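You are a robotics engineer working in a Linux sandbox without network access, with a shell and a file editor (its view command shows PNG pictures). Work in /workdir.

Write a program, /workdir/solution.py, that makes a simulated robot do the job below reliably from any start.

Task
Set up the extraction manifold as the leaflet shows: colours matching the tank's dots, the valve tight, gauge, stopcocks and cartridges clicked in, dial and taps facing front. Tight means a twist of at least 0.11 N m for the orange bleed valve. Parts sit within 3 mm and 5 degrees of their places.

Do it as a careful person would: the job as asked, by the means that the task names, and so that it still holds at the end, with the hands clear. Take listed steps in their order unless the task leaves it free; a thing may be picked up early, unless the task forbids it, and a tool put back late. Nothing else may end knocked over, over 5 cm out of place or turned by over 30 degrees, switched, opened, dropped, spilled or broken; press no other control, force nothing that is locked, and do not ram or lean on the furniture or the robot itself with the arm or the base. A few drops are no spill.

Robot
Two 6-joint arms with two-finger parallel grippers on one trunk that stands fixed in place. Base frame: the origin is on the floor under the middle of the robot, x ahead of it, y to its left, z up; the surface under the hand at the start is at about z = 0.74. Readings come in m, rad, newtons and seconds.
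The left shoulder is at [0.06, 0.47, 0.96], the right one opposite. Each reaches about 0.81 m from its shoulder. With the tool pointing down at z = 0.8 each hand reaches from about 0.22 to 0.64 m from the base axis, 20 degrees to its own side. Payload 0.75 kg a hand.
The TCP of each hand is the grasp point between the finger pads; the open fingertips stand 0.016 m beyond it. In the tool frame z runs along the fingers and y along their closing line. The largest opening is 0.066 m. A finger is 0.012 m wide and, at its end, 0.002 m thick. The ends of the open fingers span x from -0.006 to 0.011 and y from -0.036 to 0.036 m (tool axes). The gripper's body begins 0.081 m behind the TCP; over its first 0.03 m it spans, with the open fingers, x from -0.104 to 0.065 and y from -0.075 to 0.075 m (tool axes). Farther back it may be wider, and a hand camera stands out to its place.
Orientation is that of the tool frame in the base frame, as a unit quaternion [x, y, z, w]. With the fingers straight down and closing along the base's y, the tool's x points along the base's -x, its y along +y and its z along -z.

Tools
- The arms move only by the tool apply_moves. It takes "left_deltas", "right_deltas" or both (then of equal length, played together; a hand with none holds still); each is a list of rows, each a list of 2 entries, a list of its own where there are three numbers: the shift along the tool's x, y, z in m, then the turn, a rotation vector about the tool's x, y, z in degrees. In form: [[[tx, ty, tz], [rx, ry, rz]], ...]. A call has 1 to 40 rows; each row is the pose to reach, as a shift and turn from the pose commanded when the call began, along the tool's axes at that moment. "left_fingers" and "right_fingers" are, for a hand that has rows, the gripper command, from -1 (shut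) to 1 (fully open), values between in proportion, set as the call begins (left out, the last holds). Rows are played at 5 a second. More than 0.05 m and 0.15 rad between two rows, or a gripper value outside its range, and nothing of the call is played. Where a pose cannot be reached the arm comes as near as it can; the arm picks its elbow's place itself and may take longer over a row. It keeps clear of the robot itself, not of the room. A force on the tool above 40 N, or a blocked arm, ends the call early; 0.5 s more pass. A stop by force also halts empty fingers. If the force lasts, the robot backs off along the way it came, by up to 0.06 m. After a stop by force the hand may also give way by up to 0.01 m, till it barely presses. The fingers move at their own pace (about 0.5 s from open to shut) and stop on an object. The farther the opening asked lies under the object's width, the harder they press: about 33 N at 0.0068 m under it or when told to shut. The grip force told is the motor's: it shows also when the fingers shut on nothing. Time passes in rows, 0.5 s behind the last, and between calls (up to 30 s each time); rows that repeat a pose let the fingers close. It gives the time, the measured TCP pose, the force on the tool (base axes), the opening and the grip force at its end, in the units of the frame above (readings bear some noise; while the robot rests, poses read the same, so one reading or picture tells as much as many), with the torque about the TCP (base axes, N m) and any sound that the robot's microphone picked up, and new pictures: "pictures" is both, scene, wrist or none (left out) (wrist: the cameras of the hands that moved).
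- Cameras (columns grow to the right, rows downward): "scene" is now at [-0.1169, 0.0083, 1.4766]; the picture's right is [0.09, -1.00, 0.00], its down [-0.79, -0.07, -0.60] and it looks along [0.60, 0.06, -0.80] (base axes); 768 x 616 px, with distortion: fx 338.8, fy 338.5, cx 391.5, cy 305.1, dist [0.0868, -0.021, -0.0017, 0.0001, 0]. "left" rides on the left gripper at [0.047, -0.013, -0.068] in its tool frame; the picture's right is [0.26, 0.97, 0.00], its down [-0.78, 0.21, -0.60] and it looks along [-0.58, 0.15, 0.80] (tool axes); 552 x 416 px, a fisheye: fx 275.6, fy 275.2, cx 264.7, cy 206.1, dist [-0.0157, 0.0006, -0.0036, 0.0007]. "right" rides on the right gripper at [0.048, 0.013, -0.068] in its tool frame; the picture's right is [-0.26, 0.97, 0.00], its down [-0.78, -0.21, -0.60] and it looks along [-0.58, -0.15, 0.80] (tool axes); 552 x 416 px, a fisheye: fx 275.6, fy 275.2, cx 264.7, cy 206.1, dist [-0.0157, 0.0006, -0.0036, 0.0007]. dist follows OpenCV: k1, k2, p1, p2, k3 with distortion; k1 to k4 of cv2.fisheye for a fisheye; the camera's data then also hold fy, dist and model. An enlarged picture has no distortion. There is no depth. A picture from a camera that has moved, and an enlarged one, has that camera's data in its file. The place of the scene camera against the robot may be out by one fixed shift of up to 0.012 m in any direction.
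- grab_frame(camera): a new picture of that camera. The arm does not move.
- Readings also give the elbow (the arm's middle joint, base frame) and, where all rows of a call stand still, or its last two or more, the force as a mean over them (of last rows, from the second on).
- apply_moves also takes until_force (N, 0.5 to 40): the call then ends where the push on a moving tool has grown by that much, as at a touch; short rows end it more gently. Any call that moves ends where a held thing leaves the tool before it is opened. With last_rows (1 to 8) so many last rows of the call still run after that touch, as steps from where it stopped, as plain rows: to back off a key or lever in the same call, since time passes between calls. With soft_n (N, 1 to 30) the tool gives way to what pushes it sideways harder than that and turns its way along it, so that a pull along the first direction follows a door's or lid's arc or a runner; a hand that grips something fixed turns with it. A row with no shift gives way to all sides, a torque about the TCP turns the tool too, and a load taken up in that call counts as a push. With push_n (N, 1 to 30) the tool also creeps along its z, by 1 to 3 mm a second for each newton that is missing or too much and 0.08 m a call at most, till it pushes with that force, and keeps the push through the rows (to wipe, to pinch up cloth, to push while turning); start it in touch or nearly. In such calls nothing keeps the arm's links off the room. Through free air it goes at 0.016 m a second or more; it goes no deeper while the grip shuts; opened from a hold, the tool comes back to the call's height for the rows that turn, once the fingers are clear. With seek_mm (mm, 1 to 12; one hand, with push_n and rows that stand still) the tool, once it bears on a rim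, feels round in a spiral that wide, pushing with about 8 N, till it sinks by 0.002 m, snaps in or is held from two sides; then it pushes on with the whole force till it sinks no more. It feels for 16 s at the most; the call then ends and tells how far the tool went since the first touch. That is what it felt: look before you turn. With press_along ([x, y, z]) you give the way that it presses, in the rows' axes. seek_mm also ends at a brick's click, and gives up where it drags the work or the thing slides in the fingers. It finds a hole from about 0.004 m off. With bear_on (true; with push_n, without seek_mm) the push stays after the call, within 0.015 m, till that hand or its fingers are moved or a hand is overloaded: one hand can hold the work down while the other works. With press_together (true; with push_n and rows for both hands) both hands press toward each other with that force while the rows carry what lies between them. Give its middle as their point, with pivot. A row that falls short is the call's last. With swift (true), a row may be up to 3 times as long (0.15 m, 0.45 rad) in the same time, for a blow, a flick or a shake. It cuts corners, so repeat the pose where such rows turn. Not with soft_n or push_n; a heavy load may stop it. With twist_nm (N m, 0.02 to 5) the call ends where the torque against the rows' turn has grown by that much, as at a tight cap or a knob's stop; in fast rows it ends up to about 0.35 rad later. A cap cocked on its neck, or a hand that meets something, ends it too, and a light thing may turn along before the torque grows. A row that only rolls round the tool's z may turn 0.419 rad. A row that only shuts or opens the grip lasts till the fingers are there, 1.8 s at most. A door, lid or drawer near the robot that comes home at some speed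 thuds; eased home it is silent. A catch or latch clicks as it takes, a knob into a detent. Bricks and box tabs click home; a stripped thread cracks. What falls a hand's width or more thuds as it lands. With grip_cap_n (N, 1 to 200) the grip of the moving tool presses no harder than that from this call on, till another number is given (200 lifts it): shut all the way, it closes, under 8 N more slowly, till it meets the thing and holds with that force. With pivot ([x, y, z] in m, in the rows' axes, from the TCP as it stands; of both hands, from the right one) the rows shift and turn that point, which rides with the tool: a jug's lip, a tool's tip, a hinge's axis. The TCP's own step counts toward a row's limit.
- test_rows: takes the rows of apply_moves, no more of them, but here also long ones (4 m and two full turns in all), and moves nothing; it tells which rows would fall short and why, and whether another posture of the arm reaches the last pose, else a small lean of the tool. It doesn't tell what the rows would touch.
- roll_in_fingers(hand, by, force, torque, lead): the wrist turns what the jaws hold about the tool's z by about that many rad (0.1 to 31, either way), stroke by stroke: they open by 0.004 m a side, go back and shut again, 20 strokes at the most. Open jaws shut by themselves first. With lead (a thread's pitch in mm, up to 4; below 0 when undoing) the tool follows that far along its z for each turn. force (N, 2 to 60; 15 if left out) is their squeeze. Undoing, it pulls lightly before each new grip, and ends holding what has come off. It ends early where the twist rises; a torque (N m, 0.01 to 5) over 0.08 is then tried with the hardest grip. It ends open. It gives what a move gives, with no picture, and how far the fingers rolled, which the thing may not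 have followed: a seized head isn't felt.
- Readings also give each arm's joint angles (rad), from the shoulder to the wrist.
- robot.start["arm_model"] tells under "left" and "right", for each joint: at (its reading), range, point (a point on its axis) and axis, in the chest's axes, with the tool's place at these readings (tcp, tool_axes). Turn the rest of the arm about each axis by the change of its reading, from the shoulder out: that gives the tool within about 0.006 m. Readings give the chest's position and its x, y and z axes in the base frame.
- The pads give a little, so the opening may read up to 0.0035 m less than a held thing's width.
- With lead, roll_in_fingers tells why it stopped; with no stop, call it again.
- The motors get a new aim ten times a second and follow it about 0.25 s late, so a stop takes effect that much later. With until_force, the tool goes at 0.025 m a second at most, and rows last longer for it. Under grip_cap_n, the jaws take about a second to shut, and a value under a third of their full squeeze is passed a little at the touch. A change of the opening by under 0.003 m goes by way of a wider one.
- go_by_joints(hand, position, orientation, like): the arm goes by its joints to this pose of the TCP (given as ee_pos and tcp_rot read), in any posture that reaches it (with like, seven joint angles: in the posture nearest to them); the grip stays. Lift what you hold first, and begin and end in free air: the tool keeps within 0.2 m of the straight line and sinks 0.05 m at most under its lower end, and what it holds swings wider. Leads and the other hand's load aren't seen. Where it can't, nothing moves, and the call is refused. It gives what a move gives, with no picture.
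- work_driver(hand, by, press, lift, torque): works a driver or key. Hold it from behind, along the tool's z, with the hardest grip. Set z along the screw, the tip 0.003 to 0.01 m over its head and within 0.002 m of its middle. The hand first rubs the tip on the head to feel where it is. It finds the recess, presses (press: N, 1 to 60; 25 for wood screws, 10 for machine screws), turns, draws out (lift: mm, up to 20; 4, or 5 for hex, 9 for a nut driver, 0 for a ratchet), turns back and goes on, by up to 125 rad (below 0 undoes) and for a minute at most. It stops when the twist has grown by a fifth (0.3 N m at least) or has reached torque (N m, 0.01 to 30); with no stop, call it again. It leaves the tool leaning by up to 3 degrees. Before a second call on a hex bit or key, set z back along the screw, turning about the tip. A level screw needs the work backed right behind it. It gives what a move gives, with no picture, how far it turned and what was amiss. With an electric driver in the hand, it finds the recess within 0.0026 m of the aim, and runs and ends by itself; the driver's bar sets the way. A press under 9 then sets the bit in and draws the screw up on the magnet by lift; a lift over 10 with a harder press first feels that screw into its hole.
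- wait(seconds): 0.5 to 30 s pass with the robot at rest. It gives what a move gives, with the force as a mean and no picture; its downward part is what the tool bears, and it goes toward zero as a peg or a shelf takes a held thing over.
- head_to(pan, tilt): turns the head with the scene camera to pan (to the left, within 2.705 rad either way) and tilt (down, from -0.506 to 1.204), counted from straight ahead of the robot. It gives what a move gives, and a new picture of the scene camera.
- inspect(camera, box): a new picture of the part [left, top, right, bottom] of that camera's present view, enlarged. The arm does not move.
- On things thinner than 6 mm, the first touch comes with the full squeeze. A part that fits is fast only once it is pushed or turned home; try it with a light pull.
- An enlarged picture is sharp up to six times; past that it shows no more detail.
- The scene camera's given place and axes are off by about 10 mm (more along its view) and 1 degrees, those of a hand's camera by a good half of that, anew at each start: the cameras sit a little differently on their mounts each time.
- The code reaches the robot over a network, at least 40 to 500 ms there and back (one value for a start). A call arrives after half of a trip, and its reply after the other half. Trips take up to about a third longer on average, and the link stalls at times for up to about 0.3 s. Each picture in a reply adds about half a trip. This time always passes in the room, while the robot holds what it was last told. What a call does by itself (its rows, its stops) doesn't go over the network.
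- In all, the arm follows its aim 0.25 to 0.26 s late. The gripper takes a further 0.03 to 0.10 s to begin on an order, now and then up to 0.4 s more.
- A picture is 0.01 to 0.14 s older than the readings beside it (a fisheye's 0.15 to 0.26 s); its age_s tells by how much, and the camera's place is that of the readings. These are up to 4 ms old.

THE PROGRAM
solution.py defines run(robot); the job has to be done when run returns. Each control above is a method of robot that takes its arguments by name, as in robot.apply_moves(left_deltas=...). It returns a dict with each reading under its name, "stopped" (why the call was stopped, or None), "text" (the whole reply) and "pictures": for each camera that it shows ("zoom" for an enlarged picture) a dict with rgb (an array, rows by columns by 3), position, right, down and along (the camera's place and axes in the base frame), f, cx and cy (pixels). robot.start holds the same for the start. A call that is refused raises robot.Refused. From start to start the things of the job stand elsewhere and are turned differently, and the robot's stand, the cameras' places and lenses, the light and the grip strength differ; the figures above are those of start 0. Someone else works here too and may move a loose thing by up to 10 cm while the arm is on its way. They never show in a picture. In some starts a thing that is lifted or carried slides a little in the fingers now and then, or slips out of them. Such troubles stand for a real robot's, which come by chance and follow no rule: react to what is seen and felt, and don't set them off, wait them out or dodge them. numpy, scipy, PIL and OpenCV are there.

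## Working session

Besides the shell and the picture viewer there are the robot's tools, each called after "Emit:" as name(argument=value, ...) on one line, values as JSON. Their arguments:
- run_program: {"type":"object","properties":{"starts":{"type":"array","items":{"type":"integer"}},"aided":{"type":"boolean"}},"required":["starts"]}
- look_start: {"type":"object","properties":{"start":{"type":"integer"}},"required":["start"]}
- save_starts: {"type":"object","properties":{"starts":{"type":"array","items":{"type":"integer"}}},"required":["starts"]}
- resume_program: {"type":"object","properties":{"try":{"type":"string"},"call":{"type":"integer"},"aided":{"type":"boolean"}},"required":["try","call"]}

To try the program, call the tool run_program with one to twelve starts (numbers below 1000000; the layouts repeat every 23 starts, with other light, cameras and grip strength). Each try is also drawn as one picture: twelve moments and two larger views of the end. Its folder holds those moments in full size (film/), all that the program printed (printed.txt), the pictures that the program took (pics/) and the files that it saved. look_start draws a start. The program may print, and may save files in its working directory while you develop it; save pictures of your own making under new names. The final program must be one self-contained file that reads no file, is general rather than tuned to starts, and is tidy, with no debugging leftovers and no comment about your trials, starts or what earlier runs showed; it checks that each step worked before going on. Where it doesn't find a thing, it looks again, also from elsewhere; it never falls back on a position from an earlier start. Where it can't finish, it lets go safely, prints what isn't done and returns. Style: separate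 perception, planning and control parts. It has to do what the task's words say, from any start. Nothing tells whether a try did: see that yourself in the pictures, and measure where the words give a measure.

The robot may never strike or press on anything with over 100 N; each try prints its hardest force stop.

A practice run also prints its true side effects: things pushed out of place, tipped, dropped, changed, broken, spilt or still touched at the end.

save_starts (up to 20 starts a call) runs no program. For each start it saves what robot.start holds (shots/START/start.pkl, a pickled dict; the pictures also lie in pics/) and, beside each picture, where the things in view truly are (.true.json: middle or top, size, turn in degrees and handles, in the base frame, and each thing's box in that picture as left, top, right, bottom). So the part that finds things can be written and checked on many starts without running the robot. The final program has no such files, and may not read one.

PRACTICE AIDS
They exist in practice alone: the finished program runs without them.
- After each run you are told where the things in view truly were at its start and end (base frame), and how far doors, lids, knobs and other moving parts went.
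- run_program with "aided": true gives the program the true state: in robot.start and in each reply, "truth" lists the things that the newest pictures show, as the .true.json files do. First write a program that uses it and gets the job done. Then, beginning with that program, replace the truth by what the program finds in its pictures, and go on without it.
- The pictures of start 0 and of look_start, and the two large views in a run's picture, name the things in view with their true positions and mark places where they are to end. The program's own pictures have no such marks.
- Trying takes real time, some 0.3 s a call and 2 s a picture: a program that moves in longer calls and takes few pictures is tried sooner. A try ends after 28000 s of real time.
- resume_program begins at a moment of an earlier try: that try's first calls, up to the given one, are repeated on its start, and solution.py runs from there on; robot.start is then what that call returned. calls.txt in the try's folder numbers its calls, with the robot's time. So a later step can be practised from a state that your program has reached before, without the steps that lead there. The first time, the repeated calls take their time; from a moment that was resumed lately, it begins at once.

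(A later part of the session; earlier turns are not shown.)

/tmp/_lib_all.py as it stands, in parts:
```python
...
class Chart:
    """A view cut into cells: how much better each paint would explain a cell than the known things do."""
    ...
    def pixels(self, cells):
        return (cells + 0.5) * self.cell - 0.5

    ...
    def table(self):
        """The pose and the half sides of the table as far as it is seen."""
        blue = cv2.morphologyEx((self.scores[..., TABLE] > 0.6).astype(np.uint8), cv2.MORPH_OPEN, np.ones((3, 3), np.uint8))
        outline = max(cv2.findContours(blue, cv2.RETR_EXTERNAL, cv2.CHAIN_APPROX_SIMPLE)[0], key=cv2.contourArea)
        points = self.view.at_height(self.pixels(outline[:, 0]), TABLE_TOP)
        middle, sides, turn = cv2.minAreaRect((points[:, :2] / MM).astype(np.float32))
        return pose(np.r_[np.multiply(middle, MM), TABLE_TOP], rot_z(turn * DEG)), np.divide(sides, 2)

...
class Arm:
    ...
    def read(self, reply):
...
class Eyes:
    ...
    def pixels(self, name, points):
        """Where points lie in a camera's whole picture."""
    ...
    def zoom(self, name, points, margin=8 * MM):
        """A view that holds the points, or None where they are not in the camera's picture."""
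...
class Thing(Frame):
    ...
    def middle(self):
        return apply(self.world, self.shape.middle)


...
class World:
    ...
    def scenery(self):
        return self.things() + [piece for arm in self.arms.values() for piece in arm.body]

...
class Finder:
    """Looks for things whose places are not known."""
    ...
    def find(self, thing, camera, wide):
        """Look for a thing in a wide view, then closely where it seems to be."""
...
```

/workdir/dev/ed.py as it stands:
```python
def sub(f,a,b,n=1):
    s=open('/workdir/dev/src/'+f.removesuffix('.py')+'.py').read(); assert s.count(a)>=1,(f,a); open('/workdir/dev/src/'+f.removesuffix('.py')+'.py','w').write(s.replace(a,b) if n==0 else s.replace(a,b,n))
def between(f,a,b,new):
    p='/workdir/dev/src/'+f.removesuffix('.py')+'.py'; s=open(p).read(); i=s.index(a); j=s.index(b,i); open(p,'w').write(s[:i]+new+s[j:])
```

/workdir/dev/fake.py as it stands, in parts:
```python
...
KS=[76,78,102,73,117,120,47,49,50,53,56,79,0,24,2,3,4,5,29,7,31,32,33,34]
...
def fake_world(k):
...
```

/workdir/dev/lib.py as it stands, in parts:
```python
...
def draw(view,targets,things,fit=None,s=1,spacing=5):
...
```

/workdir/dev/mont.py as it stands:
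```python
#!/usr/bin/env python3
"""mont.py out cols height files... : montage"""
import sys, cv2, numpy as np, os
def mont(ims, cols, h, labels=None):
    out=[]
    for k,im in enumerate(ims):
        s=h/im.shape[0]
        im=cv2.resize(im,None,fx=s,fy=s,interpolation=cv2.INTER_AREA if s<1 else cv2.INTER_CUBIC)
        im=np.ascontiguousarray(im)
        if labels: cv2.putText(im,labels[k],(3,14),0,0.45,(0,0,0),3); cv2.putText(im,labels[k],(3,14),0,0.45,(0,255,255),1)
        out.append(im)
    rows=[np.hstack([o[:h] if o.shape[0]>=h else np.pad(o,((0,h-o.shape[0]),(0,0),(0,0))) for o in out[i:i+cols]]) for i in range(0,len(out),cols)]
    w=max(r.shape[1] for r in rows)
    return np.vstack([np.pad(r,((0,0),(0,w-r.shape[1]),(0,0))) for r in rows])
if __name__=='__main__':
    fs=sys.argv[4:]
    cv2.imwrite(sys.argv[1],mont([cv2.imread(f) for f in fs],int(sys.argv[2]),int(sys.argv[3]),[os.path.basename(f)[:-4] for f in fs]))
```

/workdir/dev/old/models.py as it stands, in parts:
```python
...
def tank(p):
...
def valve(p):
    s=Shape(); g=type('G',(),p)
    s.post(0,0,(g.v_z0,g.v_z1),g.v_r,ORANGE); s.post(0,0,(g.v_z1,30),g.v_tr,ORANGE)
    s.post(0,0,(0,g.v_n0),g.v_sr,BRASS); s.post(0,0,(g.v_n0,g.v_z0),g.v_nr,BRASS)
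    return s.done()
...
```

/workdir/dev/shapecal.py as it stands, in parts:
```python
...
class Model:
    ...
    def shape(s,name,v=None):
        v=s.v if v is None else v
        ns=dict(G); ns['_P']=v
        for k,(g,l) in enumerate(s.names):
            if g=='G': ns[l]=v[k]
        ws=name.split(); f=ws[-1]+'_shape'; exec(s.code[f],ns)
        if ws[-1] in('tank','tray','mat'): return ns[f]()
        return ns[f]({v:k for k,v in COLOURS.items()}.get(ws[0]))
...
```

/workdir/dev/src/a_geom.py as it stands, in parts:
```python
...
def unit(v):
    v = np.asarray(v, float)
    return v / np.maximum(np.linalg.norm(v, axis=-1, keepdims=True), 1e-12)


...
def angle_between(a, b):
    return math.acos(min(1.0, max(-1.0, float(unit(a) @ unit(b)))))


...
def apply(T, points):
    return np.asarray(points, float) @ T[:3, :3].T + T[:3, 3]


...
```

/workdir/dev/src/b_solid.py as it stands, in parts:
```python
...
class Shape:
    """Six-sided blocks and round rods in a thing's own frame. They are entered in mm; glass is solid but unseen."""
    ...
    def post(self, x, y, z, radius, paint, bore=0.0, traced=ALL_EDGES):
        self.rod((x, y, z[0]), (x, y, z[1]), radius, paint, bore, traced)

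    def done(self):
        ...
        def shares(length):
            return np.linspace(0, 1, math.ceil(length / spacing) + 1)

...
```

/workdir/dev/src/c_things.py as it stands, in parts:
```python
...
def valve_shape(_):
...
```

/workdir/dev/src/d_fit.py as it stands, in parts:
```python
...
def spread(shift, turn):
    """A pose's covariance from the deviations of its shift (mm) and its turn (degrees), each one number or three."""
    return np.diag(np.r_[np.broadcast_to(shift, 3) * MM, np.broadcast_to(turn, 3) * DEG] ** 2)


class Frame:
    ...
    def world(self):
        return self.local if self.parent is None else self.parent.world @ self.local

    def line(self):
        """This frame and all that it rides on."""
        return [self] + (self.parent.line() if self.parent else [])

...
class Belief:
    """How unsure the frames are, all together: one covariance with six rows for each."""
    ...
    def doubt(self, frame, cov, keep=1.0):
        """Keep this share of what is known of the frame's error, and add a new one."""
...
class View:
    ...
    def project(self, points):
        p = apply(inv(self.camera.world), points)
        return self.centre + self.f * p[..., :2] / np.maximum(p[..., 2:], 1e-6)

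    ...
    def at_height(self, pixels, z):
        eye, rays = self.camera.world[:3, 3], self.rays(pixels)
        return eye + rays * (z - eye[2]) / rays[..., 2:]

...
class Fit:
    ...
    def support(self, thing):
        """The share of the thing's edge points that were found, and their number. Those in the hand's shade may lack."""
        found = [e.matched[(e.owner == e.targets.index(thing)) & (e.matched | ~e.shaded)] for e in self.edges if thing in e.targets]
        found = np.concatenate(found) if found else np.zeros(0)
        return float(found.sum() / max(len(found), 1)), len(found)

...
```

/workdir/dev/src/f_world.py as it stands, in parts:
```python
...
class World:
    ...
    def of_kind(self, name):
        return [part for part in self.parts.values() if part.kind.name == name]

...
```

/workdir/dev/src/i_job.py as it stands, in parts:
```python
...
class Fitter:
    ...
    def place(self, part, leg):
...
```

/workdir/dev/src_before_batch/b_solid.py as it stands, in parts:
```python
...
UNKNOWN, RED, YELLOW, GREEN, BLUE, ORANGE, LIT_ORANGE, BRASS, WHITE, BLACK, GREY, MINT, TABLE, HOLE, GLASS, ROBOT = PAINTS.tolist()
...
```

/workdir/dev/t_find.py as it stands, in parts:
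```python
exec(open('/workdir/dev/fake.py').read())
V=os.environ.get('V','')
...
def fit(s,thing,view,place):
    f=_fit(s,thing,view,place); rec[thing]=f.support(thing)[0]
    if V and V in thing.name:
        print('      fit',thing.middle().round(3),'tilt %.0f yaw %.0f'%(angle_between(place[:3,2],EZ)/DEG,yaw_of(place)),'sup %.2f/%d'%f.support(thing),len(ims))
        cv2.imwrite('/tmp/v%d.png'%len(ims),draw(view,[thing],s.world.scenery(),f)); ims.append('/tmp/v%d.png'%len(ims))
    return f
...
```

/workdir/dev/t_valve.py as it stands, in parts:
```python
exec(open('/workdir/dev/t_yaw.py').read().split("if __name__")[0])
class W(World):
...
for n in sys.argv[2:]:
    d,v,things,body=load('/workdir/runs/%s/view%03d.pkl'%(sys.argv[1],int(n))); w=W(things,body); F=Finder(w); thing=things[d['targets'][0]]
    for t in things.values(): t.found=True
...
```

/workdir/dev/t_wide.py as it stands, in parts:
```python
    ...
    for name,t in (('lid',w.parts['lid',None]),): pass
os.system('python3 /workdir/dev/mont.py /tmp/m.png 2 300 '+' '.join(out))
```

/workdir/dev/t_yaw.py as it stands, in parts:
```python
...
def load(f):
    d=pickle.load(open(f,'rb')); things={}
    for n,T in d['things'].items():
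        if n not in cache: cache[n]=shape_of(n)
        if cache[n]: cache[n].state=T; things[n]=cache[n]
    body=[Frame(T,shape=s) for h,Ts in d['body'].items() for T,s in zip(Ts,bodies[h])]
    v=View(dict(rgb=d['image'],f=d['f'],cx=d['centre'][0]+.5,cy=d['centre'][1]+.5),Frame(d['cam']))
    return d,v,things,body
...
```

Emit:
run_program(starts=[14,37,38,41,60,64], aided=true)

```text
start 14: the program ran to its end; ended at 20 s after 22 calls; force stops 0; side effects: none; picture: runs/049_start14/film.png
truly, at the start (base frame, m): white tube rack middle [0.363, 0.227, 0.79], turned 130.0 degrees; cream manifold lid middle [0.612, 0.364, 0.771], turned -3.0 degrees; red collection tube middle [0.583, -0.297, 0.787], turned -90.0 degrees; yellow collection tube middle [0.583, -0.189, 0.787], turned -90.0 degrees; green collection tube middle [0.583, -0.351, 0.787], turned -90.0 degrees; blue collection tube middle [0.583, -0.243, 0.787], turned -90.0 degrees; red stopcock middle [0.404, -0.243, 0.766], turned -90.0 degrees; red extraction cartridge middle [0.523, -0.351, 0.786], turned -90.0 degrees; yellow stopcock middle [0.424, -0.366, 0.765], turned -169.0 degrees; yellow extraction cartridge middle [0.523, -0.297, 0.786], turned -90.0 degrees; green stopcock middle [0.404, -0.189, 0.766], turned -90.0 degrees; green extraction cartridge middle [0.523, -0.243, 0.786], turned -90.0 degrees; blue stopcock middle [0.404, -0.297, 0.766], turned -90.0 degrees; blue extraction cartridge middle [0.523, -0.189, 0.786], turned -90.0 degrees; vacuum gauge middle [0.464, -0.324, 0.78], turned -90.0 degrees; orange bleed valve middle [0.479, -0.235, 0.76], turned -30.0 degrees
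truly, at the end (base frame, m): white tube rack middle [0.363, 0.227, 0.79], turned 130.0 degrees; cream manifold lid middle [0.612, 0.364, 0.771], turned -3.0 degrees; red collection tube middle [0.583, -0.297, 0.787], turned -90.0 degrees; yellow collection tube middle [0.583, -0.189, 0.787], turned -90.0 degrees; green collection tube middle [0.583, -0.351, 0.787], turned -90.0 degrees; blue collection tube middle [0.583, -0.243, 0.787], turned -90.0 degrees; red stopcock middle [0.404, -0.243, 0.766], turned -90.0 degrees; red extraction cartridge middle [0.523, -0.351, 0.786], turned -90.0 degrees; yellow stopcock middle [0.424, -0.366, 0.765], turned -169.0 degrees; yellow extraction cartridge middle [0.523, -0.297, 0.786], turned -90.0 degrees; green stopcock middle [0.404, -0.189, 0.766], turned -90.0 degrees; green extraction cartridge middle [0.523, -0.243, 0.786], turned -90.0 degrees; blue stopcock middle [0.404, -0.297, 0.766], turned -90.0 degrees; blue extraction cartridge middle [0.523, -0.189, 0.786], turned -90.0 degrees; vacuum gauge middle [0.464, -0.324, 0.78], turned -90.0 degrees; orange bleed valve middle [0.479, -0.235, 0.76], turned -30.0 degrees

start 37: the program ran to its end; ended at 20 s after 22 calls; force stops 0; side effects: none; picture: runs/049_start37/film.png
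truly, at the start (base frame, m): white tube rack middle [0.363, 0.227, 0.79], turned 130.0 degrees; cream manifold lid middle [0.612, 0.364, 0.771], turned -3.0 degrees; red collection tube middle [0.583, -0.297, 0.787], turned -90.0 degrees; yellow collection tube middle [0.583, -0.189, 0.787], turned -90.0 degrees; green collection tube middle [0.583, -0.351, 0.787], turned -90.0 degrees; blue collection tube middle [0.583, -0.243, 0.787], turned -90.0 degrees; red stopcock middle [0.404, -0.243, 0.766], turned -90.0 degrees; red extraction cartridge middle [0.523, -0.351, 0.786], turned -90.0 degrees; yellow stopcock middle [0.424, -0.366, 0.765], turned -169.0 degrees; yellow extraction cartridge middle [0.523, -0.297, 0.786], turned -90.0 degrees; green stopcock middle [0.404, -0.189, 0.766], turned -90.0 degrees; green extraction cartridge middle [0.523, -0.243, 0.786], turned -90.0 degrees; blue stopcock middle [0.404, -0.297, 0.766], turned -90.0 degrees; blue extraction cartridge middle [0.523, -0.189, 0.786], turned -90.0 degrees; vacuum gauge middle [0.464, -0.324, 0.78], turned -90.0 degrees; orange bleed valve middle [0.479, -0.236, 0.76], turned -30.0 degrees
truly, at the end (base frame, m): white tube rack middle [0.363, 0.227, 0.79], turned 130.0 degrees; cream manifold lid middle [0.612, 0.364, 0.771], turned -3.0 degrees; red collection tube middle [0.583, -0.297, 0.787], turned -90.0 degrees; yellow collection tube middle [0.583, -0.189, 0.787], turned -90.0 degrees; green collection tube middle [0.583, -0.351, 0.787], turned -90.0 degrees; blue collection tube middle [0.583, -0.243, 0.787], turned -90.0 degrees; red stopcock middle [0.404, -0.243, 0.766], turned -90.0 degrees; red extraction cartridge middle [0.523, -0.351, 0.786], turned -90.0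 degrees; yellow stopcock middle [0.424, -0.366, 0.765], turned -169.0 degrees; yellow extraction cartridge middle [0.523, -0.297, 0.786], turned -90.0 degrees; green stopcock middle [0.404, -0.189, 0.766], turned -90.0 degrees; green extraction cartridge middle [0.523, -0.243, 0.786], turned -90.0 degrees; blue stopcock middle [0.404, -0.297, 0.766], turned -90.0 degrees; blue extraction cartridge middle [0.523, -0.189, 0.786], turned -90.0 degrees; vacuum gauge middle [0.464, -0.324, 0.78], turned -90.0 degrees; orange bleed valve middle [0.479, -0.236, 0.76], turned -30.0 degrees

start 38: the program ran to its end; ended at 24 s after 22 calls; force stops 0; side effects: none; picture: runs/049_start38/film.png
truly, at the start (base frame, m): white tube rack middle [0.425, 0.297, 0.794], turned 89.0 degrees; cream manifold lid middle [0.716, 0.37, 0.769], turned 92.0 degrees; red collection tube middle [0.636, -0.354, 0.787], turned -89.0 degrees; yellow collection tube middle [0.635, -0.246, 0.787], turned -89.0 degrees; green collection tube middle [0.637, -0.408, 0.787], turned -89.0 degrees; blue collection tube middle [0.636, -0.3, 0.787], turned -89.0 degrees; red stopcock middle [0.457, -0.302, 0.766], turned -89.0 degrees; red extraction cartridge middle [0.577, -0.409, 0.786], turned -89.0 degrees; yellow stopcock middle [0.458, -0.41, 0.766], turned -89.0 degrees; yellow extraction cartridge middle [0.576, -0.355, 0.786], turned -89.0 degrees; green stopcock middle [0.456, -0.248, 0.766], turned -89.0 degrees; green extraction cartridge middle [0.576, -0.301, 0.786], turned -89.0 degrees; blue stopcock middle [0.457, -0.356, 0.766], turned -89.0 degrees; blue extraction cartridge middle [0.575, -0.247, 0.786], turned -89.0 degrees; vacuum gauge middle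 [0.503, -0.391, 0.78], turned -132.0 degrees; orange bleed valve middle [0.51, -0.291, 0.765], turned 161.0 degrees
truly, at the end (base frame, m): white tube rack middle [0.425, 0.297, 0.794], turned 89.0 degrees; cream manifold lid middle [0.716, 0.37, 0.769], turned 92.0 degrees; red collection tube middle [0.636, -0.354, 0.787], turned -89.0 degrees; yellow collection tube middle [0.635, -0.246, 0.787], turned -89.0 degrees; green collection tube middle [0.637, -0.408, 0.787], turned -89.0 degrees; blue collection tube middle [0.636, -0.3, 0.787], turned -89.0 degrees; red stopcock middle [0.457, -0.302, 0.766], turned -89.0 degrees; red extraction cartridge middle [0.577, -0.409, 0.786], turned -89.0 degrees; yellow stopcock middle [0.458, -0.41, 0.766], turned -89.0 degrees; yellow extraction cartridge middle [0.576, -0.355, 0.786], turned -89.0 degrees; green stopcock middle [0.456, -0.248, 0.766], turned -89.0 degrees; green extraction cartridge middle [0.576, -0.301, 0.786], turned -89.0 degrees; blue stopcock middle [0.457, -0.356, 0.766], turned -89.0 degrees; blue extraction cartridge middle [0.575, -0.247, 0.786], turned -89.0 degrees; vacuum gauge middle [0.503, -0.391, 0.78], turned -132.0 degrees; orange bleed valve middle [0.51, -0.291, 0.765], turned 161.0 degrees

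start 41: the program ran to its end; ended at 22 s after 22 calls; force stops 0; side effects: none; picture: runs/049_start41/film.png
truly, at the start (base frame, m): white tube rack middle [0.431, 0.258, 0.792], turned -66.0 degrees; cream manifold lid middle [0.646, 0.443, 0.772], turned 46.0 degrees; red collection tube middle [0.635, -0.297, 0.787], turned -89.0 degrees; yellow collection tube middle [0.633, -0.189, 0.787], turned -89.0 degrees; green collection tube middle [0.636, -0.351, 0.787], turned -89.0 degrees; blue collection tube middle [0.634, -0.243, 0.787], turned -89.0 degrees; red stopcock middle [0.455, -0.246, 0.766], turned -89.0 degrees; red extraction cartridge middle [0.576, -0.352, 0.786], turned -89.0 degrees; yellow stopcock middle [0.457, -0.354, 0.766], turned -89.0 degrees; yellow extraction cartridge middle [0.575, -0.298, 0.786], turned -89.0 degrees; green stopcock middle [0.441, -0.2, 0.765], turned 137.0 degrees; green extraction cartridge middle [0.584, -0.266, 0.786], turned 117.0 degrees; blue stopcock middle [0.444, -0.316, 0.765], turned 96.0 degrees; blue extraction cartridge middle [0.573, -0.19, 0.786], turned -89.0 degrees; vacuum gauge middle [0.516, -0.326, 0.78], turned -89.0 degrees; orange bleed valve middle [0.515, -0.218, 0.765], turned -89.0 degrees
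truly, at the end (base frame, m): white tube rack middle [0.431, 0.258, 0.792], turned -66.0 degrees; cream manifold lid middle [0.646, 0.443, 0.772], turned 46.0 degrees; red collection tube middle [0.635, -0.297, 0.787], turned -89.0 degrees; yellow collection tube middle [0.633, -0.189, 0.787], turned -89.0 degrees; green collection tube middle [0.636, -0.351, 0.787], turned -89.0 degrees; blue collection tube middle [0.634, -0.243, 0.787], turned -89.0 degrees; red stopcock middle [0.455, -0.246, 0.766], turned -89.0 degrees; red extraction cartridge middle [0.576, -0.352, 0.786], turned -89.0 degrees; yellow stopcock middle [0.457, -0.354, 0.766], turned -89.0 degrees; yellow extraction cartridge middle [0.575, -0.298, 0.786], turned -89.0 degrees; green stopcock middle [0.441, -0.2, 0.765], turned 137.0 degrees; green extraction cartridge middle [0.584, -0.266, 0.786], turned 117.0 degrees; blue stopcock middle [0.444, -0.316, 0.765], turned 96.0 degrees; blue extraction cartridge middle [0.573, -0.19, 0.786], turned -89.0 degrees; vacuum gauge middle [0.516, -0.326, 0.78], turned -89.0 degrees; orange bleed valve middle [0.515, -0.218, 0.765], turned -89.0 degrees

start 60: the program ran to its end; ended at 26 s after 22 calls; force stops 0; side effects: none; picture: runs/049_start60/film.png
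truly, at the start (base frame, m): white tube rack middle [0.363, 0.227, 0.79], turned 130.0 degrees; cream manifold lid middle [0.612, 0.364, 0.771], turned -3.0 degrees; red collection tube middle [0.583, -0.297, 0.787], turned -90.0 degrees; yellow collection tube middle [0.583, -0.189, 0.787], turned -90.0 degrees; green collection tube middle [0.583, -0.351, 0.787], turned -90.0 degrees; blue collection tube middle [0.583, -0.243, 0.787], turned -90.0 degrees; red stopcock middle [0.404, -0.243, 0.766], turned -90.0 degrees; red extraction cartridge middle [0.523, -0.351, 0.786], turned -90.0 degrees; yellow stopcock middle [0.424, -0.366, 0.765], turned -169.0 degrees; yellow extraction cartridge middle [0.523, -0.297, 0.786], turned -90.0 degrees; green stopcock middle [0.404, -0.189, 0.766], turned -90.0 degrees; green extraction cartridge middle [0.523, -0.243, 0.786], turned -90.0 degrees; blue stopcock middle [0.404, -0.297, 0.766], turned -90.0 degrees; blue extraction cartridge middle [0.523, -0.189, 0.786], turned -90.0 degrees; vacuum gauge middle [0.464, -0.324, 0.78], turned -90.0 degrees; orange bleed valve middle [0.479, -0.236, 0.76], turned -30.0 degrees
truly, at the end (base frame, m): white tube rack middle [0.363, 0.227, 0.79], turned 130.0 degrees; cream manifold lid middle [0.612, 0.364, 0.771], turned -3.0 degrees; red collection tube middle [0.583, -0.297, 0.787], turned -90.0 degrees; yellow collection tube middle [0.583, -0.189, 0.787], turned -90.0 degrees; green collection tube middle [0.583, -0.351, 0.787], turned -90.0 degrees; blue collection tube middle [0.583, -0.243, 0.787], turned -90.0 degrees; red stopcock middle [0.404, -0.243, 0.766], turned -90.0 degrees; red extraction cartridge middle [0.523, -0.351, 0.786], turned -90.0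 degrees; yellow stopcock middle [0.424, -0.366, 0.765], turned -169.0 degrees; yellow extraction cartridge middle [0.523, -0.297, 0.786], turned -90.0 degrees; green stopcock middle [0.404, -0.189, 0.766], turned -90.0 degrees; green extraction cartridge middle [0.523, -0.243, 0.786], turned -90.0 degrees; blue stopcock middle [0.404, -0.297, 0.766], turned -90.0 degrees; blue extraction cartridge middle [0.523, -0.189, 0.786], turned -90.0 degrees; vacuum gauge middle [0.464, -0.324, 0.78], turned -90.0 degrees; orange bleed valve middle [0.479, -0.236, 0.76], turned -30.0 degrees

start 64: the program ran to its end; ended at 17 s after 22 calls; force stops 0; side effects: none; picture: runs/049_start64/film.png
truly, at the start (base frame, m): white tube rack middle [0.431, 0.258, 0.792], turned -66.0 degrees; cream manifold lid middle [0.646, 0.443, 0.772], turned 47.0 degrees; red collection tube middle [0.635, -0.297, 0.787], turned -89.0 degrees; yellow collection tube middle [0.634, -0.189, 0.787], turned -89.0 degrees; green collection tube middle [0.636, -0.351, 0.787], turned -89.0 degrees; blue collection tube middle [0.634, -0.243, 0.787], turned -89.0 degrees; red stopcock middle [0.455, -0.246, 0.766], turned -89.0 degrees; red extraction cartridge middle [0.576, -0.352, 0.786], turned -89.0 degrees; yellow stopcock middle [0.457, -0.354, 0.766], turned -89.0 degrees; yellow extraction cartridge middle [0.575, -0.298, 0.786], turned -89.0 degrees; green stopcock middle [0.441, -0.2, 0.765], turned 137.0 degrees; green extraction cartridge middle [0.584, -0.266, 0.786], turned 117.0 degrees; blue stopcock middle [0.444, -0.316, 0.765], turned 96.0 degrees; blue extraction cartridge middle [0.574, -0.19, 0.786], turned -89.0 degrees; vacuum gauge middle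 [0.517, -0.326, 0.78], turned -89.0 degrees; orange bleed valve middle [0.515, -0.218, 0.765], turned -89.0 degrees
truly, at the end (base frame, m): white tube rack middle [0.431, 0.258, 0.792], turned -66.0 degrees; cream manifold lid middle [0.646, 0.443, 0.772], turned 47.0 degrees; red collection tube middle [0.635, -0.297, 0.787], turned -89.0 degrees; yellow collection tube middle [0.634, -0.189, 0.787], turned -89.0 degrees; green collection tube middle [0.636, -0.351, 0.787], turned -89.0 degrees; blue collection tube middle [0.634, -0.243, 0.787], turned -89.0 degrees; red stopcock middle [0.455, -0.246, 0.766], turned -89.0 degrees; red extraction cartridge middle [0.576, -0.352, 0.786], turned -89.0 degrees; yellow stopcock middle [0.457, -0.354, 0.766], turned -89.0 degrees; yellow extraction cartridge middle [0.575, -0.298, 0.786], turned -89.0 degrees; green stopcock middle [0.441, -0.2, 0.765], turned 137.0 degrees; green extraction cartridge middle [0.584, -0.266, 0.786], turned 117.0 degrees; blue stopcock middle [0.444, -0.316, 0.765], turned 96.0 degrees; blue extraction cartridge middle [0.574, -0.19, 0.786], turned -89.0 degrees; vacuum gauge middle [0.517, -0.326, 0.78], turned -89.0 degrees; orange bleed valve middle [0.515, -0.218, 0.765], turned -89.0 degrees
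```

```bash
cd /workdir; export OPENBLAS_NUM_THREADS=1; cat > dev/t_big.py <<'E'
"""Bulky things only. V=name shows guesses, fits and paint maps."""
exec(open('/workdir/dev/fake.py').read())
V=os.environ.get('V',''); ims=[]; rec={}
def put(im): cv2.imwrite('/tmp/v%d.png'%len(ims),im); ims.append('/tmp/v%d.png'%len(ims))
_fit=Finder.fit
def fit(s,thing,view,place):
    f=_fit(s,thing,view,place); rec[thing]=f.support(thing)[0]
    if thing.name==V:
        print('      fit',place[:3,3].round(3),thing.middle().round(3),'yaw %.0f'%(math.atan2(place[1,0],place[0,0])/DEG),'sup %.2f/%d'%f.support(thing)); put(draw(view,[thing],s.world.scenery(),f))
    return f
Finder.fit=fit
_g=Finder.guesses; shares={}
def g(s,chart,thing,*a):
    r=_g(s,chart,thing,*a); shares.setdefault(thing,[]).append(r[0][1])
    if thing.name==V: print('   guess',a[1:],*['%.0f %.2f %s %.0f |'%(x[0],x[1],x[2][:2,3].round(2),math.atan2(x[2][1,0],x[2][0,0])/DEG) for x in r[:3]])
    return r
Finder.guesses=g
for k in [int(a) for a in sys.argv[1:]]:
    r,w=fake_world(k); F=Finder(w); shares.clear()
    F.find([w.tank],'scene',w.eyes.zoom('scene',F.FIELD)); w.back.found=True
    wide=w.eyes.zoom('scene',w.tank.world[:3, 3] + [[-0.22, -0.56, 0], [-0.22, 0.56, 0], [0.25, 0, 0.08]])
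    ts=[*w.of_kind('lid'),*w.of_kind('rack'),w.tray,w.mat]
    for t in ts:
        if t.name==V:
            c=Chart(wide,w.scenery(),3); im=(wide.image[:,:,::-1]*255).clip(0,255).astype(np.uint8); gg=lambda k:cv2.resize((c.gains[k].clip(0,1)*255).astype(np.uint8),im.shape[1::-1],interpolation=0)
            put(im); put(np.dstack([gg(BLACK),gg(WHITE),gg(GREY)]))
        F.find([t],'scene',wide)
    print(k,'bal',w.eyes.balances['scene'].round(2),*['%s %s sh %.2f;'%(t.name,'%.2f'%rec[t] if t.found else 'NO',max(shares.get(t,[-9]))) for t in [w.tank]+ts],flush=True)
if ims: os.system('python3 /workdir/dev/mont.py /tmp/m.png 2 300 '+' '.join(ims[:8]))
E
V=lid python3 dev/t_big.py 14
```

```text
   guess (0.8, 1) 429 0.38 [0.37 0.23] 45 | 429 0.38 [0.37 0.23] -135 | 432 0.36 [0.37 0.24] 30 |
   guess (0.8, 1) 320 0.27 [0.4  0.24] 15 | 320 0.27 [0.4  0.24] -165 | 249 0.22 [0.41 0.21] 45 |
   guess (0.8, 1) 292 0.48 [ 0.79 -0.18] 180 | 286 0.47 [ 0.79 -0.18] 0 | 202 0.33 [ 0.78 -0.23] -15 |
   guess (0.8, 1) 122 0.11 [ 0.43 -0.27] 0 | 122 0.11 [ 0.43 -0.27] 180 | 103 0.10 [ 0.49 -0.23] 105 |
   guess (0.8, 1) 319 0.53 [ 0.8  -0.03] 0 | 319 0.53 [ 0.8  -0.03] 180 | 204 0.34 [ 0.78 -0.23] -15 |
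   guess (0.8, 1) 112 0.11 [ 0.49 -0.23] 105 | 116 0.10 [ 0.43 -0.27] 0 | 116 0.10 [ 0.43 -0.27] 180 |
   guess (0.8, 1) 320 0.54 [ 0.8  -0.03] 0 | 320 0.54 [ 0.8  -0.03] 180 | 190 0.31 [ 0.78 -0.04] 165 |
   guess (0.8, 1) 338 0.28 [0.39 0.24] 15 | 338 0.28 [0.39 0.24] -165 | 242 0.20 [0.4  0.25] 180 |
   guess (0.2, 1) 957 0.37 [0.38 0.23] 45 | 957 0.37 [0.38 0.23] -135 | 954 0.36 [0.37 0.24] 30 |
      fit [0.379 0.232 0.74 ] [0.38  0.233 0.76 ] yaw 45 sup 0.23/232
      fit [0.379 0.232 0.74 ] [0.38  0.233 0.76 ] yaw -135 sup 0.23/232
      fit [0.387 0.243 0.74 ] [0.395 0.241 0.759] yaw 15 sup 0.09/275
      fit [0.387 0.243 0.74 ] [0.388 0.236 0.764] yaw -165 sup 0.09/285
   guess (0.2, 1) 279 0.11 [ 0.43 -0.27] 0 | 279 0.11 [ 0.43 -0.27] 180 | 158 0.06 [ 0.43 -0.27] 15 |
      fit [ 0.429 -0.271  0.74 ] [ 0.42  -0.279  0.757] yaw 0 sup 0.09/257
      fit [ 0.429 -0.271  0.74 ] [ 0.422 -0.273  0.761] yaw 180 sup 0.08/262
   guess (0.2, 1) 270 0.12 [ 0.49 -0.21] 90 | 260 0.11 [ 0.49 -0.23] 105 | 228 0.10 [ 0.49 -0.21] -90 |
      fit [ 0.486 -0.21   0.74 ] [ 0.49  -0.201  0.763] yaw 90 sup 0.07/249
      fit [ 0.486 -0.229  0.74 ] [ 0.498 -0.231  0.763] yaw 105 sup 0.07/259
      fit [ 0.486 -0.213  0.74 ] [ 0.5   -0.208  0.761] yaw -90 sup 0.07/241
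      fit [ 0.49  -0.254  0.74 ] [ 0.492 -0.261  0.762] yaw 75 sup 0.09/243
14 bal [1.05 1.02 1.07] tank 0.93 sh 0.60; lid NO sh 0.54; rack 1.00 sh 0.74; tray 0.79 sh 0.86; mat NO sh 0.09;
```

View /tmp/m.png

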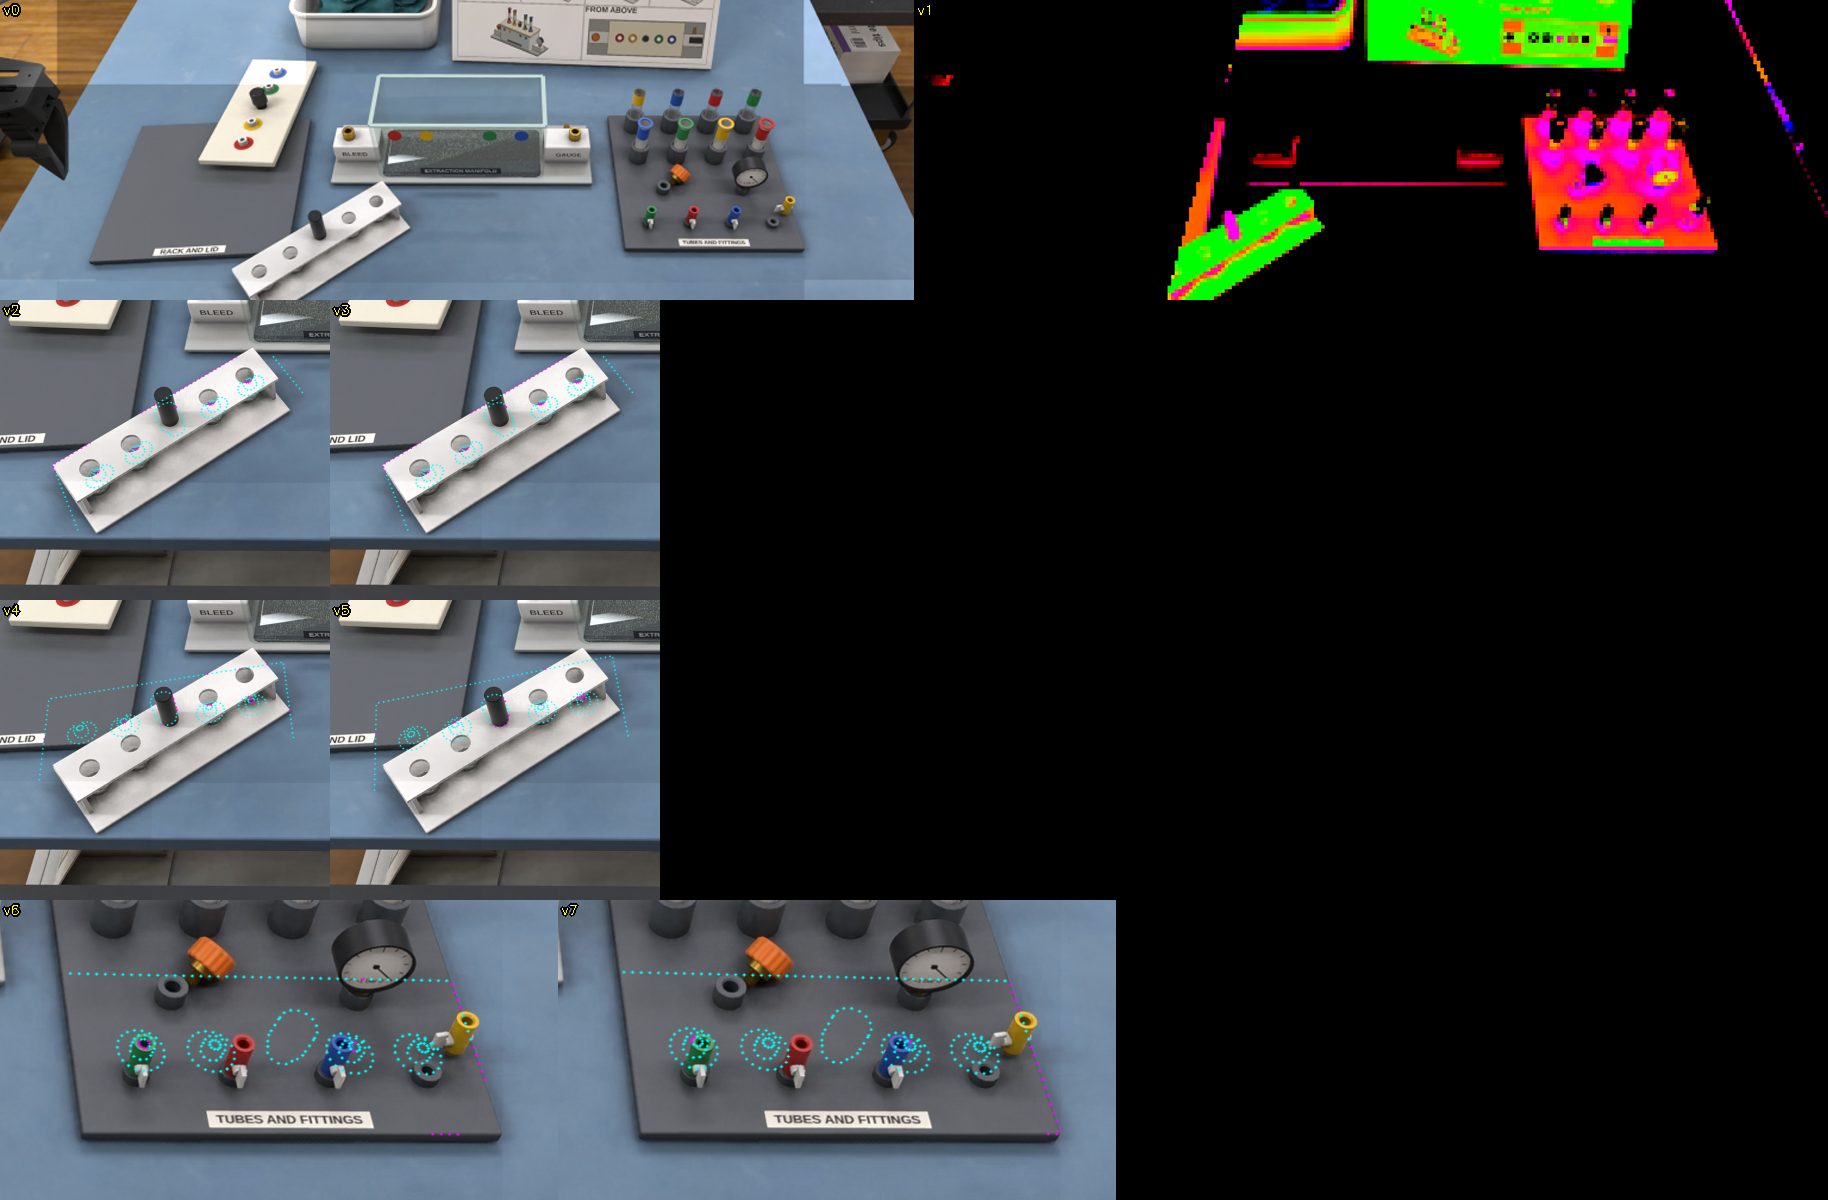

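```bash
cd /workdir; export OPENBLAS_NUM_THREADS=1; PYTHONPATH=dev python3 - <<'E'
from ed import *
between('d_search','    def table(self):','        middle, sides, turn = cv2.minAreaRect','''    def table(self):
        """The pose and the half sides of the table as far as it is seen. What lies on it may cut it into patches."""
        blue = cv2.morphologyEx((self.scores[..., TABLE] > 0.6).astype(np.uint8), cv2.MORPH_OPEN, np.ones((3, 3), np.uint8))
        patches = cv2.findContours(blue, cv2.RETR_EXTERNAL, cv2.CHAIN_APPROX_SIMPLE)[0]
        least = 0.04 * max(map(cv2.contourArea, patches))
        outline = np.vstack([patch[:, 0] for patch in patches if cv2.contourArea(patch) > least])
        points = self.view.at_height(self.pixels(outline), TABLE_TOP)
''')
E
sed -i 's/^KS=\[/KS=[14,37,38,41,60,64,/' dev/fake.py; cat > /tmp/t.py <<'E'
exec(open('/workdir/dev/fake.py').read())
for k in KS:
    r,w=fake_world(k); c=w.table.points(); print(k,c.min(0)[:2].round(2),c.max(0)[:2].round(2),(2*w.table.shape.high[:2]).round(2),end=' | ' if KS.index(k)%2==0 else '\n')
E
python3 /tmp/t.py; sed -n 1,22p dev/t_yaw.py | cut -c1-220; sed -n '/^class Shape/,/def done/p' dev/src/b_solid.py
```

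```text
14 [ 0.26 -0.57] [0.96 0.68] [1.25 0.69] | 37 [ 0.28 -0.57] [0.95 0.68] [0.67 1.24]
38 [ 0.32 -0.59] [0.95 0.65] [1.24 0.63] | 41 [ 0.31 -0.55] [0.95 0.68] [0.65 1.23]
60 [ 0.25 -0.58] [0.96 0.66] [0.7  1.24] | 64 [ 0.3  -0.56] [0.95 0.67] [0.65 1.23]
76 [ 0.21 -0.54] [0.95 0.68] [1.22 0.74] | 78 [ 0.25 -0.62] [0.96 0.6 ] [1.21 0.71]
102 [ 0.25 -0.64] [0.96 0.57] [0.7  1.21] | 73 [ 0.27 -0.6 ] [0.95 0.63] [0.67 1.23]
117 [ 0.28 -0.54] [0.97 0.72] [1.25 0.67] | 120 [ 0.32 -0.65] [0.95 0.56] [0.63 1.21]
47 [ 0.26 -0.7 ] [0.95 0.54] [1.24 0.68] | 49 [ 0.22 -0.7 ] [0.96 0.53] [1.23 0.73]
50 [ 0.25 -0.6 ] [0.96 0.61] [1.21 0.7 ] | 53 [ 0.23 -0.59] [0.95 0.64] [1.23 0.72]
56 [ 0.27 -0.72] [0.96 0.56] [1.27 0.68] | 79 [ 0.26 -0.67] [0.95 0.58] [1.25 0.69]
0 [ 0.22 -0.55] [0.95 0.66] [1.21 0.72] | 24 [ 0.24 -0.71] [0.95 0.53] [1.24 0.71]
2 [ 0.26 -0.52] [0.97 0.72] [1.22 0.69] | 3 [ 0.2  -0.72] [0.98 0.56] [0.75 1.26]
4 [ 0.28 -0.58] [0.96 0.63] [1.21 0.67] | 5 [ 0.32 -0.66] [0.96 0.56] [1.21 0.63]
29 [ 0.22 -0.58] [0.95 0.67] [1.25 0.73] | 7 [ 0.21 -0.55] [0.95 0.66] [1.21 0.74]
31 [ 0.25 -0.63] [0.95 0.58] [0.68 1.21] | 32 [ 0.26 -0.64] [0.96 0.6 ] [1.23 0.68]
33 [ 0.28 -0.67] [0.95 0.55] [1.21 0.67] | 34 [ 0.31 -0.71] [0.95 0.52] [1.23 0.63]
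exec(open('/workdir/dev/lib.py').read())
kinds=make_kinds()
def shape_of(name):
    ws=name.split(); col={v:k for k,v in COLOURS.items()}.get(ws[0])
    if ws[-1] in kinds: return Part(kinds[ws[-1]],col)
    s={'tank':tank_shape,'tray':tray_shape,'mat':mat_shape,'table':lambda:slab_shape((-550,550),(-900,900),(-40,0),TABLE)}.get(name)
    return Thing(name,s()) if s else None
cache={}
def load(f):
    d=pickle.load(open(f,'rb')); things={}
    for n,T in d['things'].items():
        if n not in cache: cache[n]=shape_of(n)
        if cache[n]: cache[n].state=T; things[n]=cache[n]
    body=[Frame(T,shape=s) for h,Ts in d['body'].items() for T,s in zip(Ts,bodies[h])]
    v=View(dict(rgb=d['image'],f=d['f'],cx=d['centre'][0]+.5,cy=d['centre'][1]+.5),Frame(d['cam']))
    return d,v,things,body
bodies={h:[finger_shape(-1),finger_shape(1),palm_shape(s),limb_shape(300),limb_shape(300)] for h,s in SIDES.items()}
if __name__=='__main__':
  out=[]
  for f in sorted(glob.glob('/workdir/runs/%s/view*.pkl'%sys.argv[1])):
    d=pickle.load(open(f,'rb')); n=d['targets'][0]
    if not n or n.split()[-1] not in ('gauge','stopcock'): continue
class Shape:
    """Six-sided blocks and round rods in a thing's own frame. They are entered in mm; glass is solid but unseen."""

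    FACES = [(0, 1, 3, 2), (4, 6, 7, 5), (0, 4, 5, 1), (2, 3, 7, 6), (0, 2, 6, 4), (1, 5, 7, 3)]
    EDGES = [(i, i | b) for i in range(8) for b in (1, 2, 4) if not i & b]

    def __init__(self):
        self.blocks, self.rods = [], []

    def block(self, corners, paint, traced=ALL_EDGES):
        """Corners in the order of a box's: z changes fastest, then y, then x."""
        self.blocks.append((np.array(corners, float) * MM, paint, NO_EDGES if paint == GLASS else traced))

    def box(self, x, y, z, paint, traced=ALL_EDGES):
        self.block(list(itertools.product(sorted(x), sorted(y), sorted(z))), paint, traced)

    def rod(self, a, b, radius, paint, bore=0.0, traced=ALL_EDGES):
        self.rods.append((np.array(a, float) * MM, np.array(b, float) * MM, radius * MM, bore * MM, paint,
                          NO_EDGES if paint == GLASS else traced))

    def post(self, x, y, z, radius, paint, bore=0.0, traced=ALL_EDGES):
        self.rod((x, y, z[0]), (x, y, z[1]), radius, paint, bore, traced)

    def done(self):
```

```bash
cd /workdir; export OPENBLAS_NUM_THREADS=1; sed -n '/def outline/,$p' dev/src/b_solid.py | head -48; cat > dev/t_prof.py <<'E'
exec(open('/workdir/dev/t_yaw.py').read().split("if __name__")[0])
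ims=[]
for run,n in [('048_start14',k) for k in (11,72,73,117,118)]:
    d,v,things,body=load('/workdir/runs/%s/view%03d.pkl'%(run,n)); T=things['valve'].world; eye=v.camera.world[:3,3]
    side=unit(np.cross(T[:3,2],eye-T[:3,3])); z,r=np.mgrid[34:-4:-.1,-16:16:.1]
    P=T[:3,3]+z[...,None]*MM*T[:3,2]+r[...,None]*MM*side
    im=(cv2.remap(v.image,v.project(P).astype(np.float32),None,cv2.INTER_CUBIC)[:,:,::-1]*300).clip(0,255).astype(np.uint8).copy()
    for zz in range(0,35,5): y=int((34-zz)*10); cv2.line(im,(0,y),(25,y),(255,255,255)); cv2.line(im,(150,y),(170,y),(255,255,255)); cv2.putText(im,str(zz),(0,y-2),0,.35,(255,255,255))
    for rr in range(-15,16,5): cv2.line(im,(160+rr*10,365),(160+rr*10,380),(255,255,255))
    cv2.putText(im,'%.0f'%(angle_between(T[:3,2],eye-apply(T,EZ*.015))/DEG),(280,15),0,.5,(255,255,0)); ims.append(im)
cv2.imwrite('/tmp/m.png',np.hstack(ims))
E
python3 dev/t_prof.py
```

```text
    def outline(self, eye, spacing):
        """Points on the traced edges as seen from the eye, about an angle of spacing apart, and the edges' directions."""
        base, top, axis, radius, bore, traced = (v[self.traced > NO_EDGES] for v in (
            self.base, self.top, self.axis, self.radius, self.bore, self.traced))
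        to_eye = eye - base
        to_eye -= axis * (to_eye * axis).sum(1, keepdims=True)
        u = unit(to_eye + 1e-9)
        v = np.cross(axis, u)
        k = np.minimum(radius / np.maximum(np.linalg.norm(to_eye, axis=1), 1e-9), 1)[:, None]
        sides = [radius[:, None] * (k * u + s * np.sqrt(1 - k * k) * v) for s in (-1, 1)]
        lines = np.vstack([self.lines] + [np.stack([base + s, top + s], 1) for s in sides])
        span = np.linalg.norm(unit(lines[:, 0] - eye) - unit(lines[:, 1] - eye), axis=1)
        which, share = self._spread(np.minimum(np.round(span / spacing), 60))
        run = lines[which, 1] - lines[which, 0]
        points, tangents = lines[which, 0] + run * share, unit(run)
        whole = traced == ALL_EDGES
        centres, radii = np.vstack([base, top, base, top]), np.r_[radius * whole, radius, bore * whole, bore]
        count = np.clip(np.round(2 * math.pi * radii / np.linalg.norm(centres - eye, axis=1) / spacing), 10, 60)
        which, share = self._spread(count * (radii > 0))
        u, v = np.tile(u, (4, 1))[which], np.tile(v, (4, 1))[which]
        c, s = np.cos(2 * math.pi * share), np.sin(2 * math.pi * share)
        return (np.vstack([points, centres[which] + radii[which, None] * (c * u + s * v)]),
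                np.vstack([tangents, c * v - s * u]))

    @staticmethod
    def _spread(counts):
        counts = counts.astype(int)
        which = np.repeat(np.arange(len(counts)), counts)
        index = np.arange(len(which)) - np.repeat(np.cumsum(counts) - counts, counts)
        return which, ((index + 0.5) / counts[which])[:, None]
```

View /tmp/m.png

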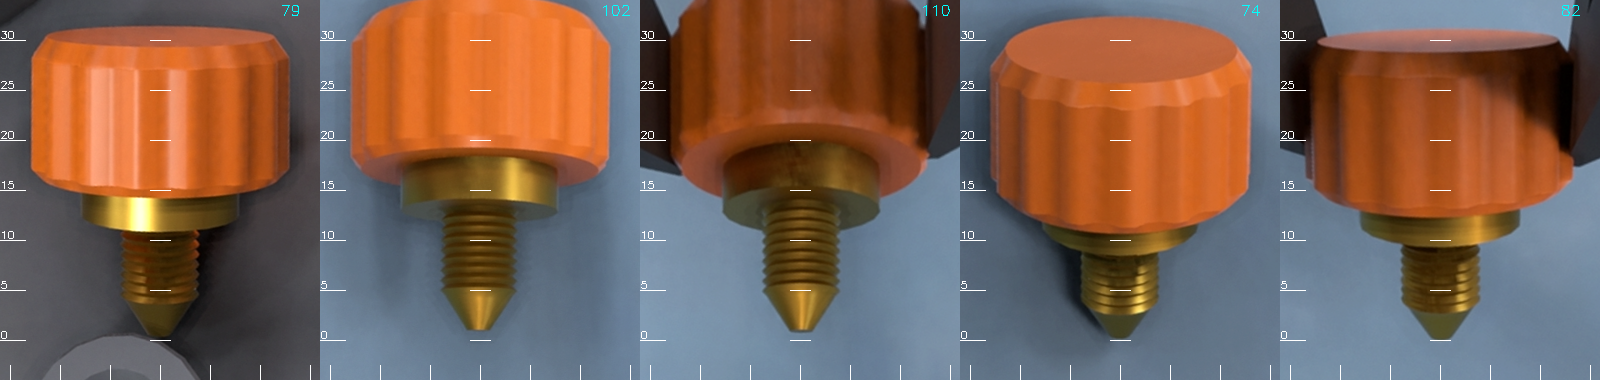

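```bash
cd /workdir; export OPENBLAS_NUM_THREADS=1; cat > dev/t_prof2.py <<'E'
exec(open('/workdir/dev/t_yaw.py').read().split("if __name__")[0])
def new(_=None,z0=12.5,z1=16.3,z2=17.3,z3=28.2,top=30.4):
    s = Shape()
    s.post(0, 0, (0, 4.7), 4, GLASS)
    s.post(0, 0, (0.5, 2.6), 2, BRASS, traced=NO_EDGES)
    s.post(0, 0, (2.6, 4.7), 3.3, BRASS, traced=NO_EDGES)
    s.post(0, 0, (4.7, z0), 3.8, BRASS)
    s.post(0, 0, (z0, z1), 7.8, BRASS)
    s.post(0, 0, (z1, z2), 11.8, ORANGE)
    s.post(0, 0, (z2, z3), 12.85, ORANGE)
    s.post(0, 0, (z3, top), 11.5, ORANGE, traced=NO_EDGES)
    s.post(0, 0, (top, top+.05), 11.5, LIT_ORANGE, traced=TOP_EDGES)
    return s.done()
shapes=[valve_shape(None),new(),new(z0=12.8,z1=16.6,z2=17.6),new(z0=12.2,z1=16,z2=17,z3=28.4)]
res={}
for run in ('048_start14','048_start12','048_start16','046_start76'):
  for f in sorted(glob.glob('/workdir/runs/%s/v[0-9]*valve.jpg'%run)):
    n=int(os.path.basename(f)[1:4]); row=[]
    for sh in shapes:
        d,v,things,body=load('/workdir/runs/%s/view%03d.pkl'%(run,n))
        if 'valve' not in things: break
        t=things['valve']; t.shape=sh; b=Belief(); T=t.world.copy(); b.doubt(t,spread(.7,3))
        fit=Fit(b,[(v,[t])],list(things.values())+body).run(); row.append((*fit.support(t),(t.world-T)[:3,3]@T[:3,2]/MM))
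    if row and row[0][1]>10: res.setdefault(('scene' if d['scene'] else 'hand','up' if T[2,2]>.9 else 'lying'),[]).append(row)
for k,r in res.items(): r=np.array(r); print(k,len(r),'support',r[...,0].mean(0).round(2),'n',r[...,1].mean(0).round(),'dz',r[...,2].mean(0).round(2))
E
python3 dev/t_prof2.py
```

```text
('hand', 'lying') 18 support [0.64 0.84 0.83 0.83] n [129. 114. 114. 114.] dz [0.01 0.01 0.01 0.04]
('hand', 'up') 58 support [0.78 0.84 0.84 0.82] n [119. 115. 115. 115.] dz [ 0.16 -0.03  0.1  -0.16]
('scene', 'up') 41 support [0.91 0.91 0.91 0.9 ] n [30. 30. 30. 30.] dz [0.01 0.03 0.   0.05]
('scene', 'lying') 4 support [0.56 0.87 0.86 0.88] n [45. 44. 43. 44.] dz [-0.06  0.31  0.18  0.41]
```

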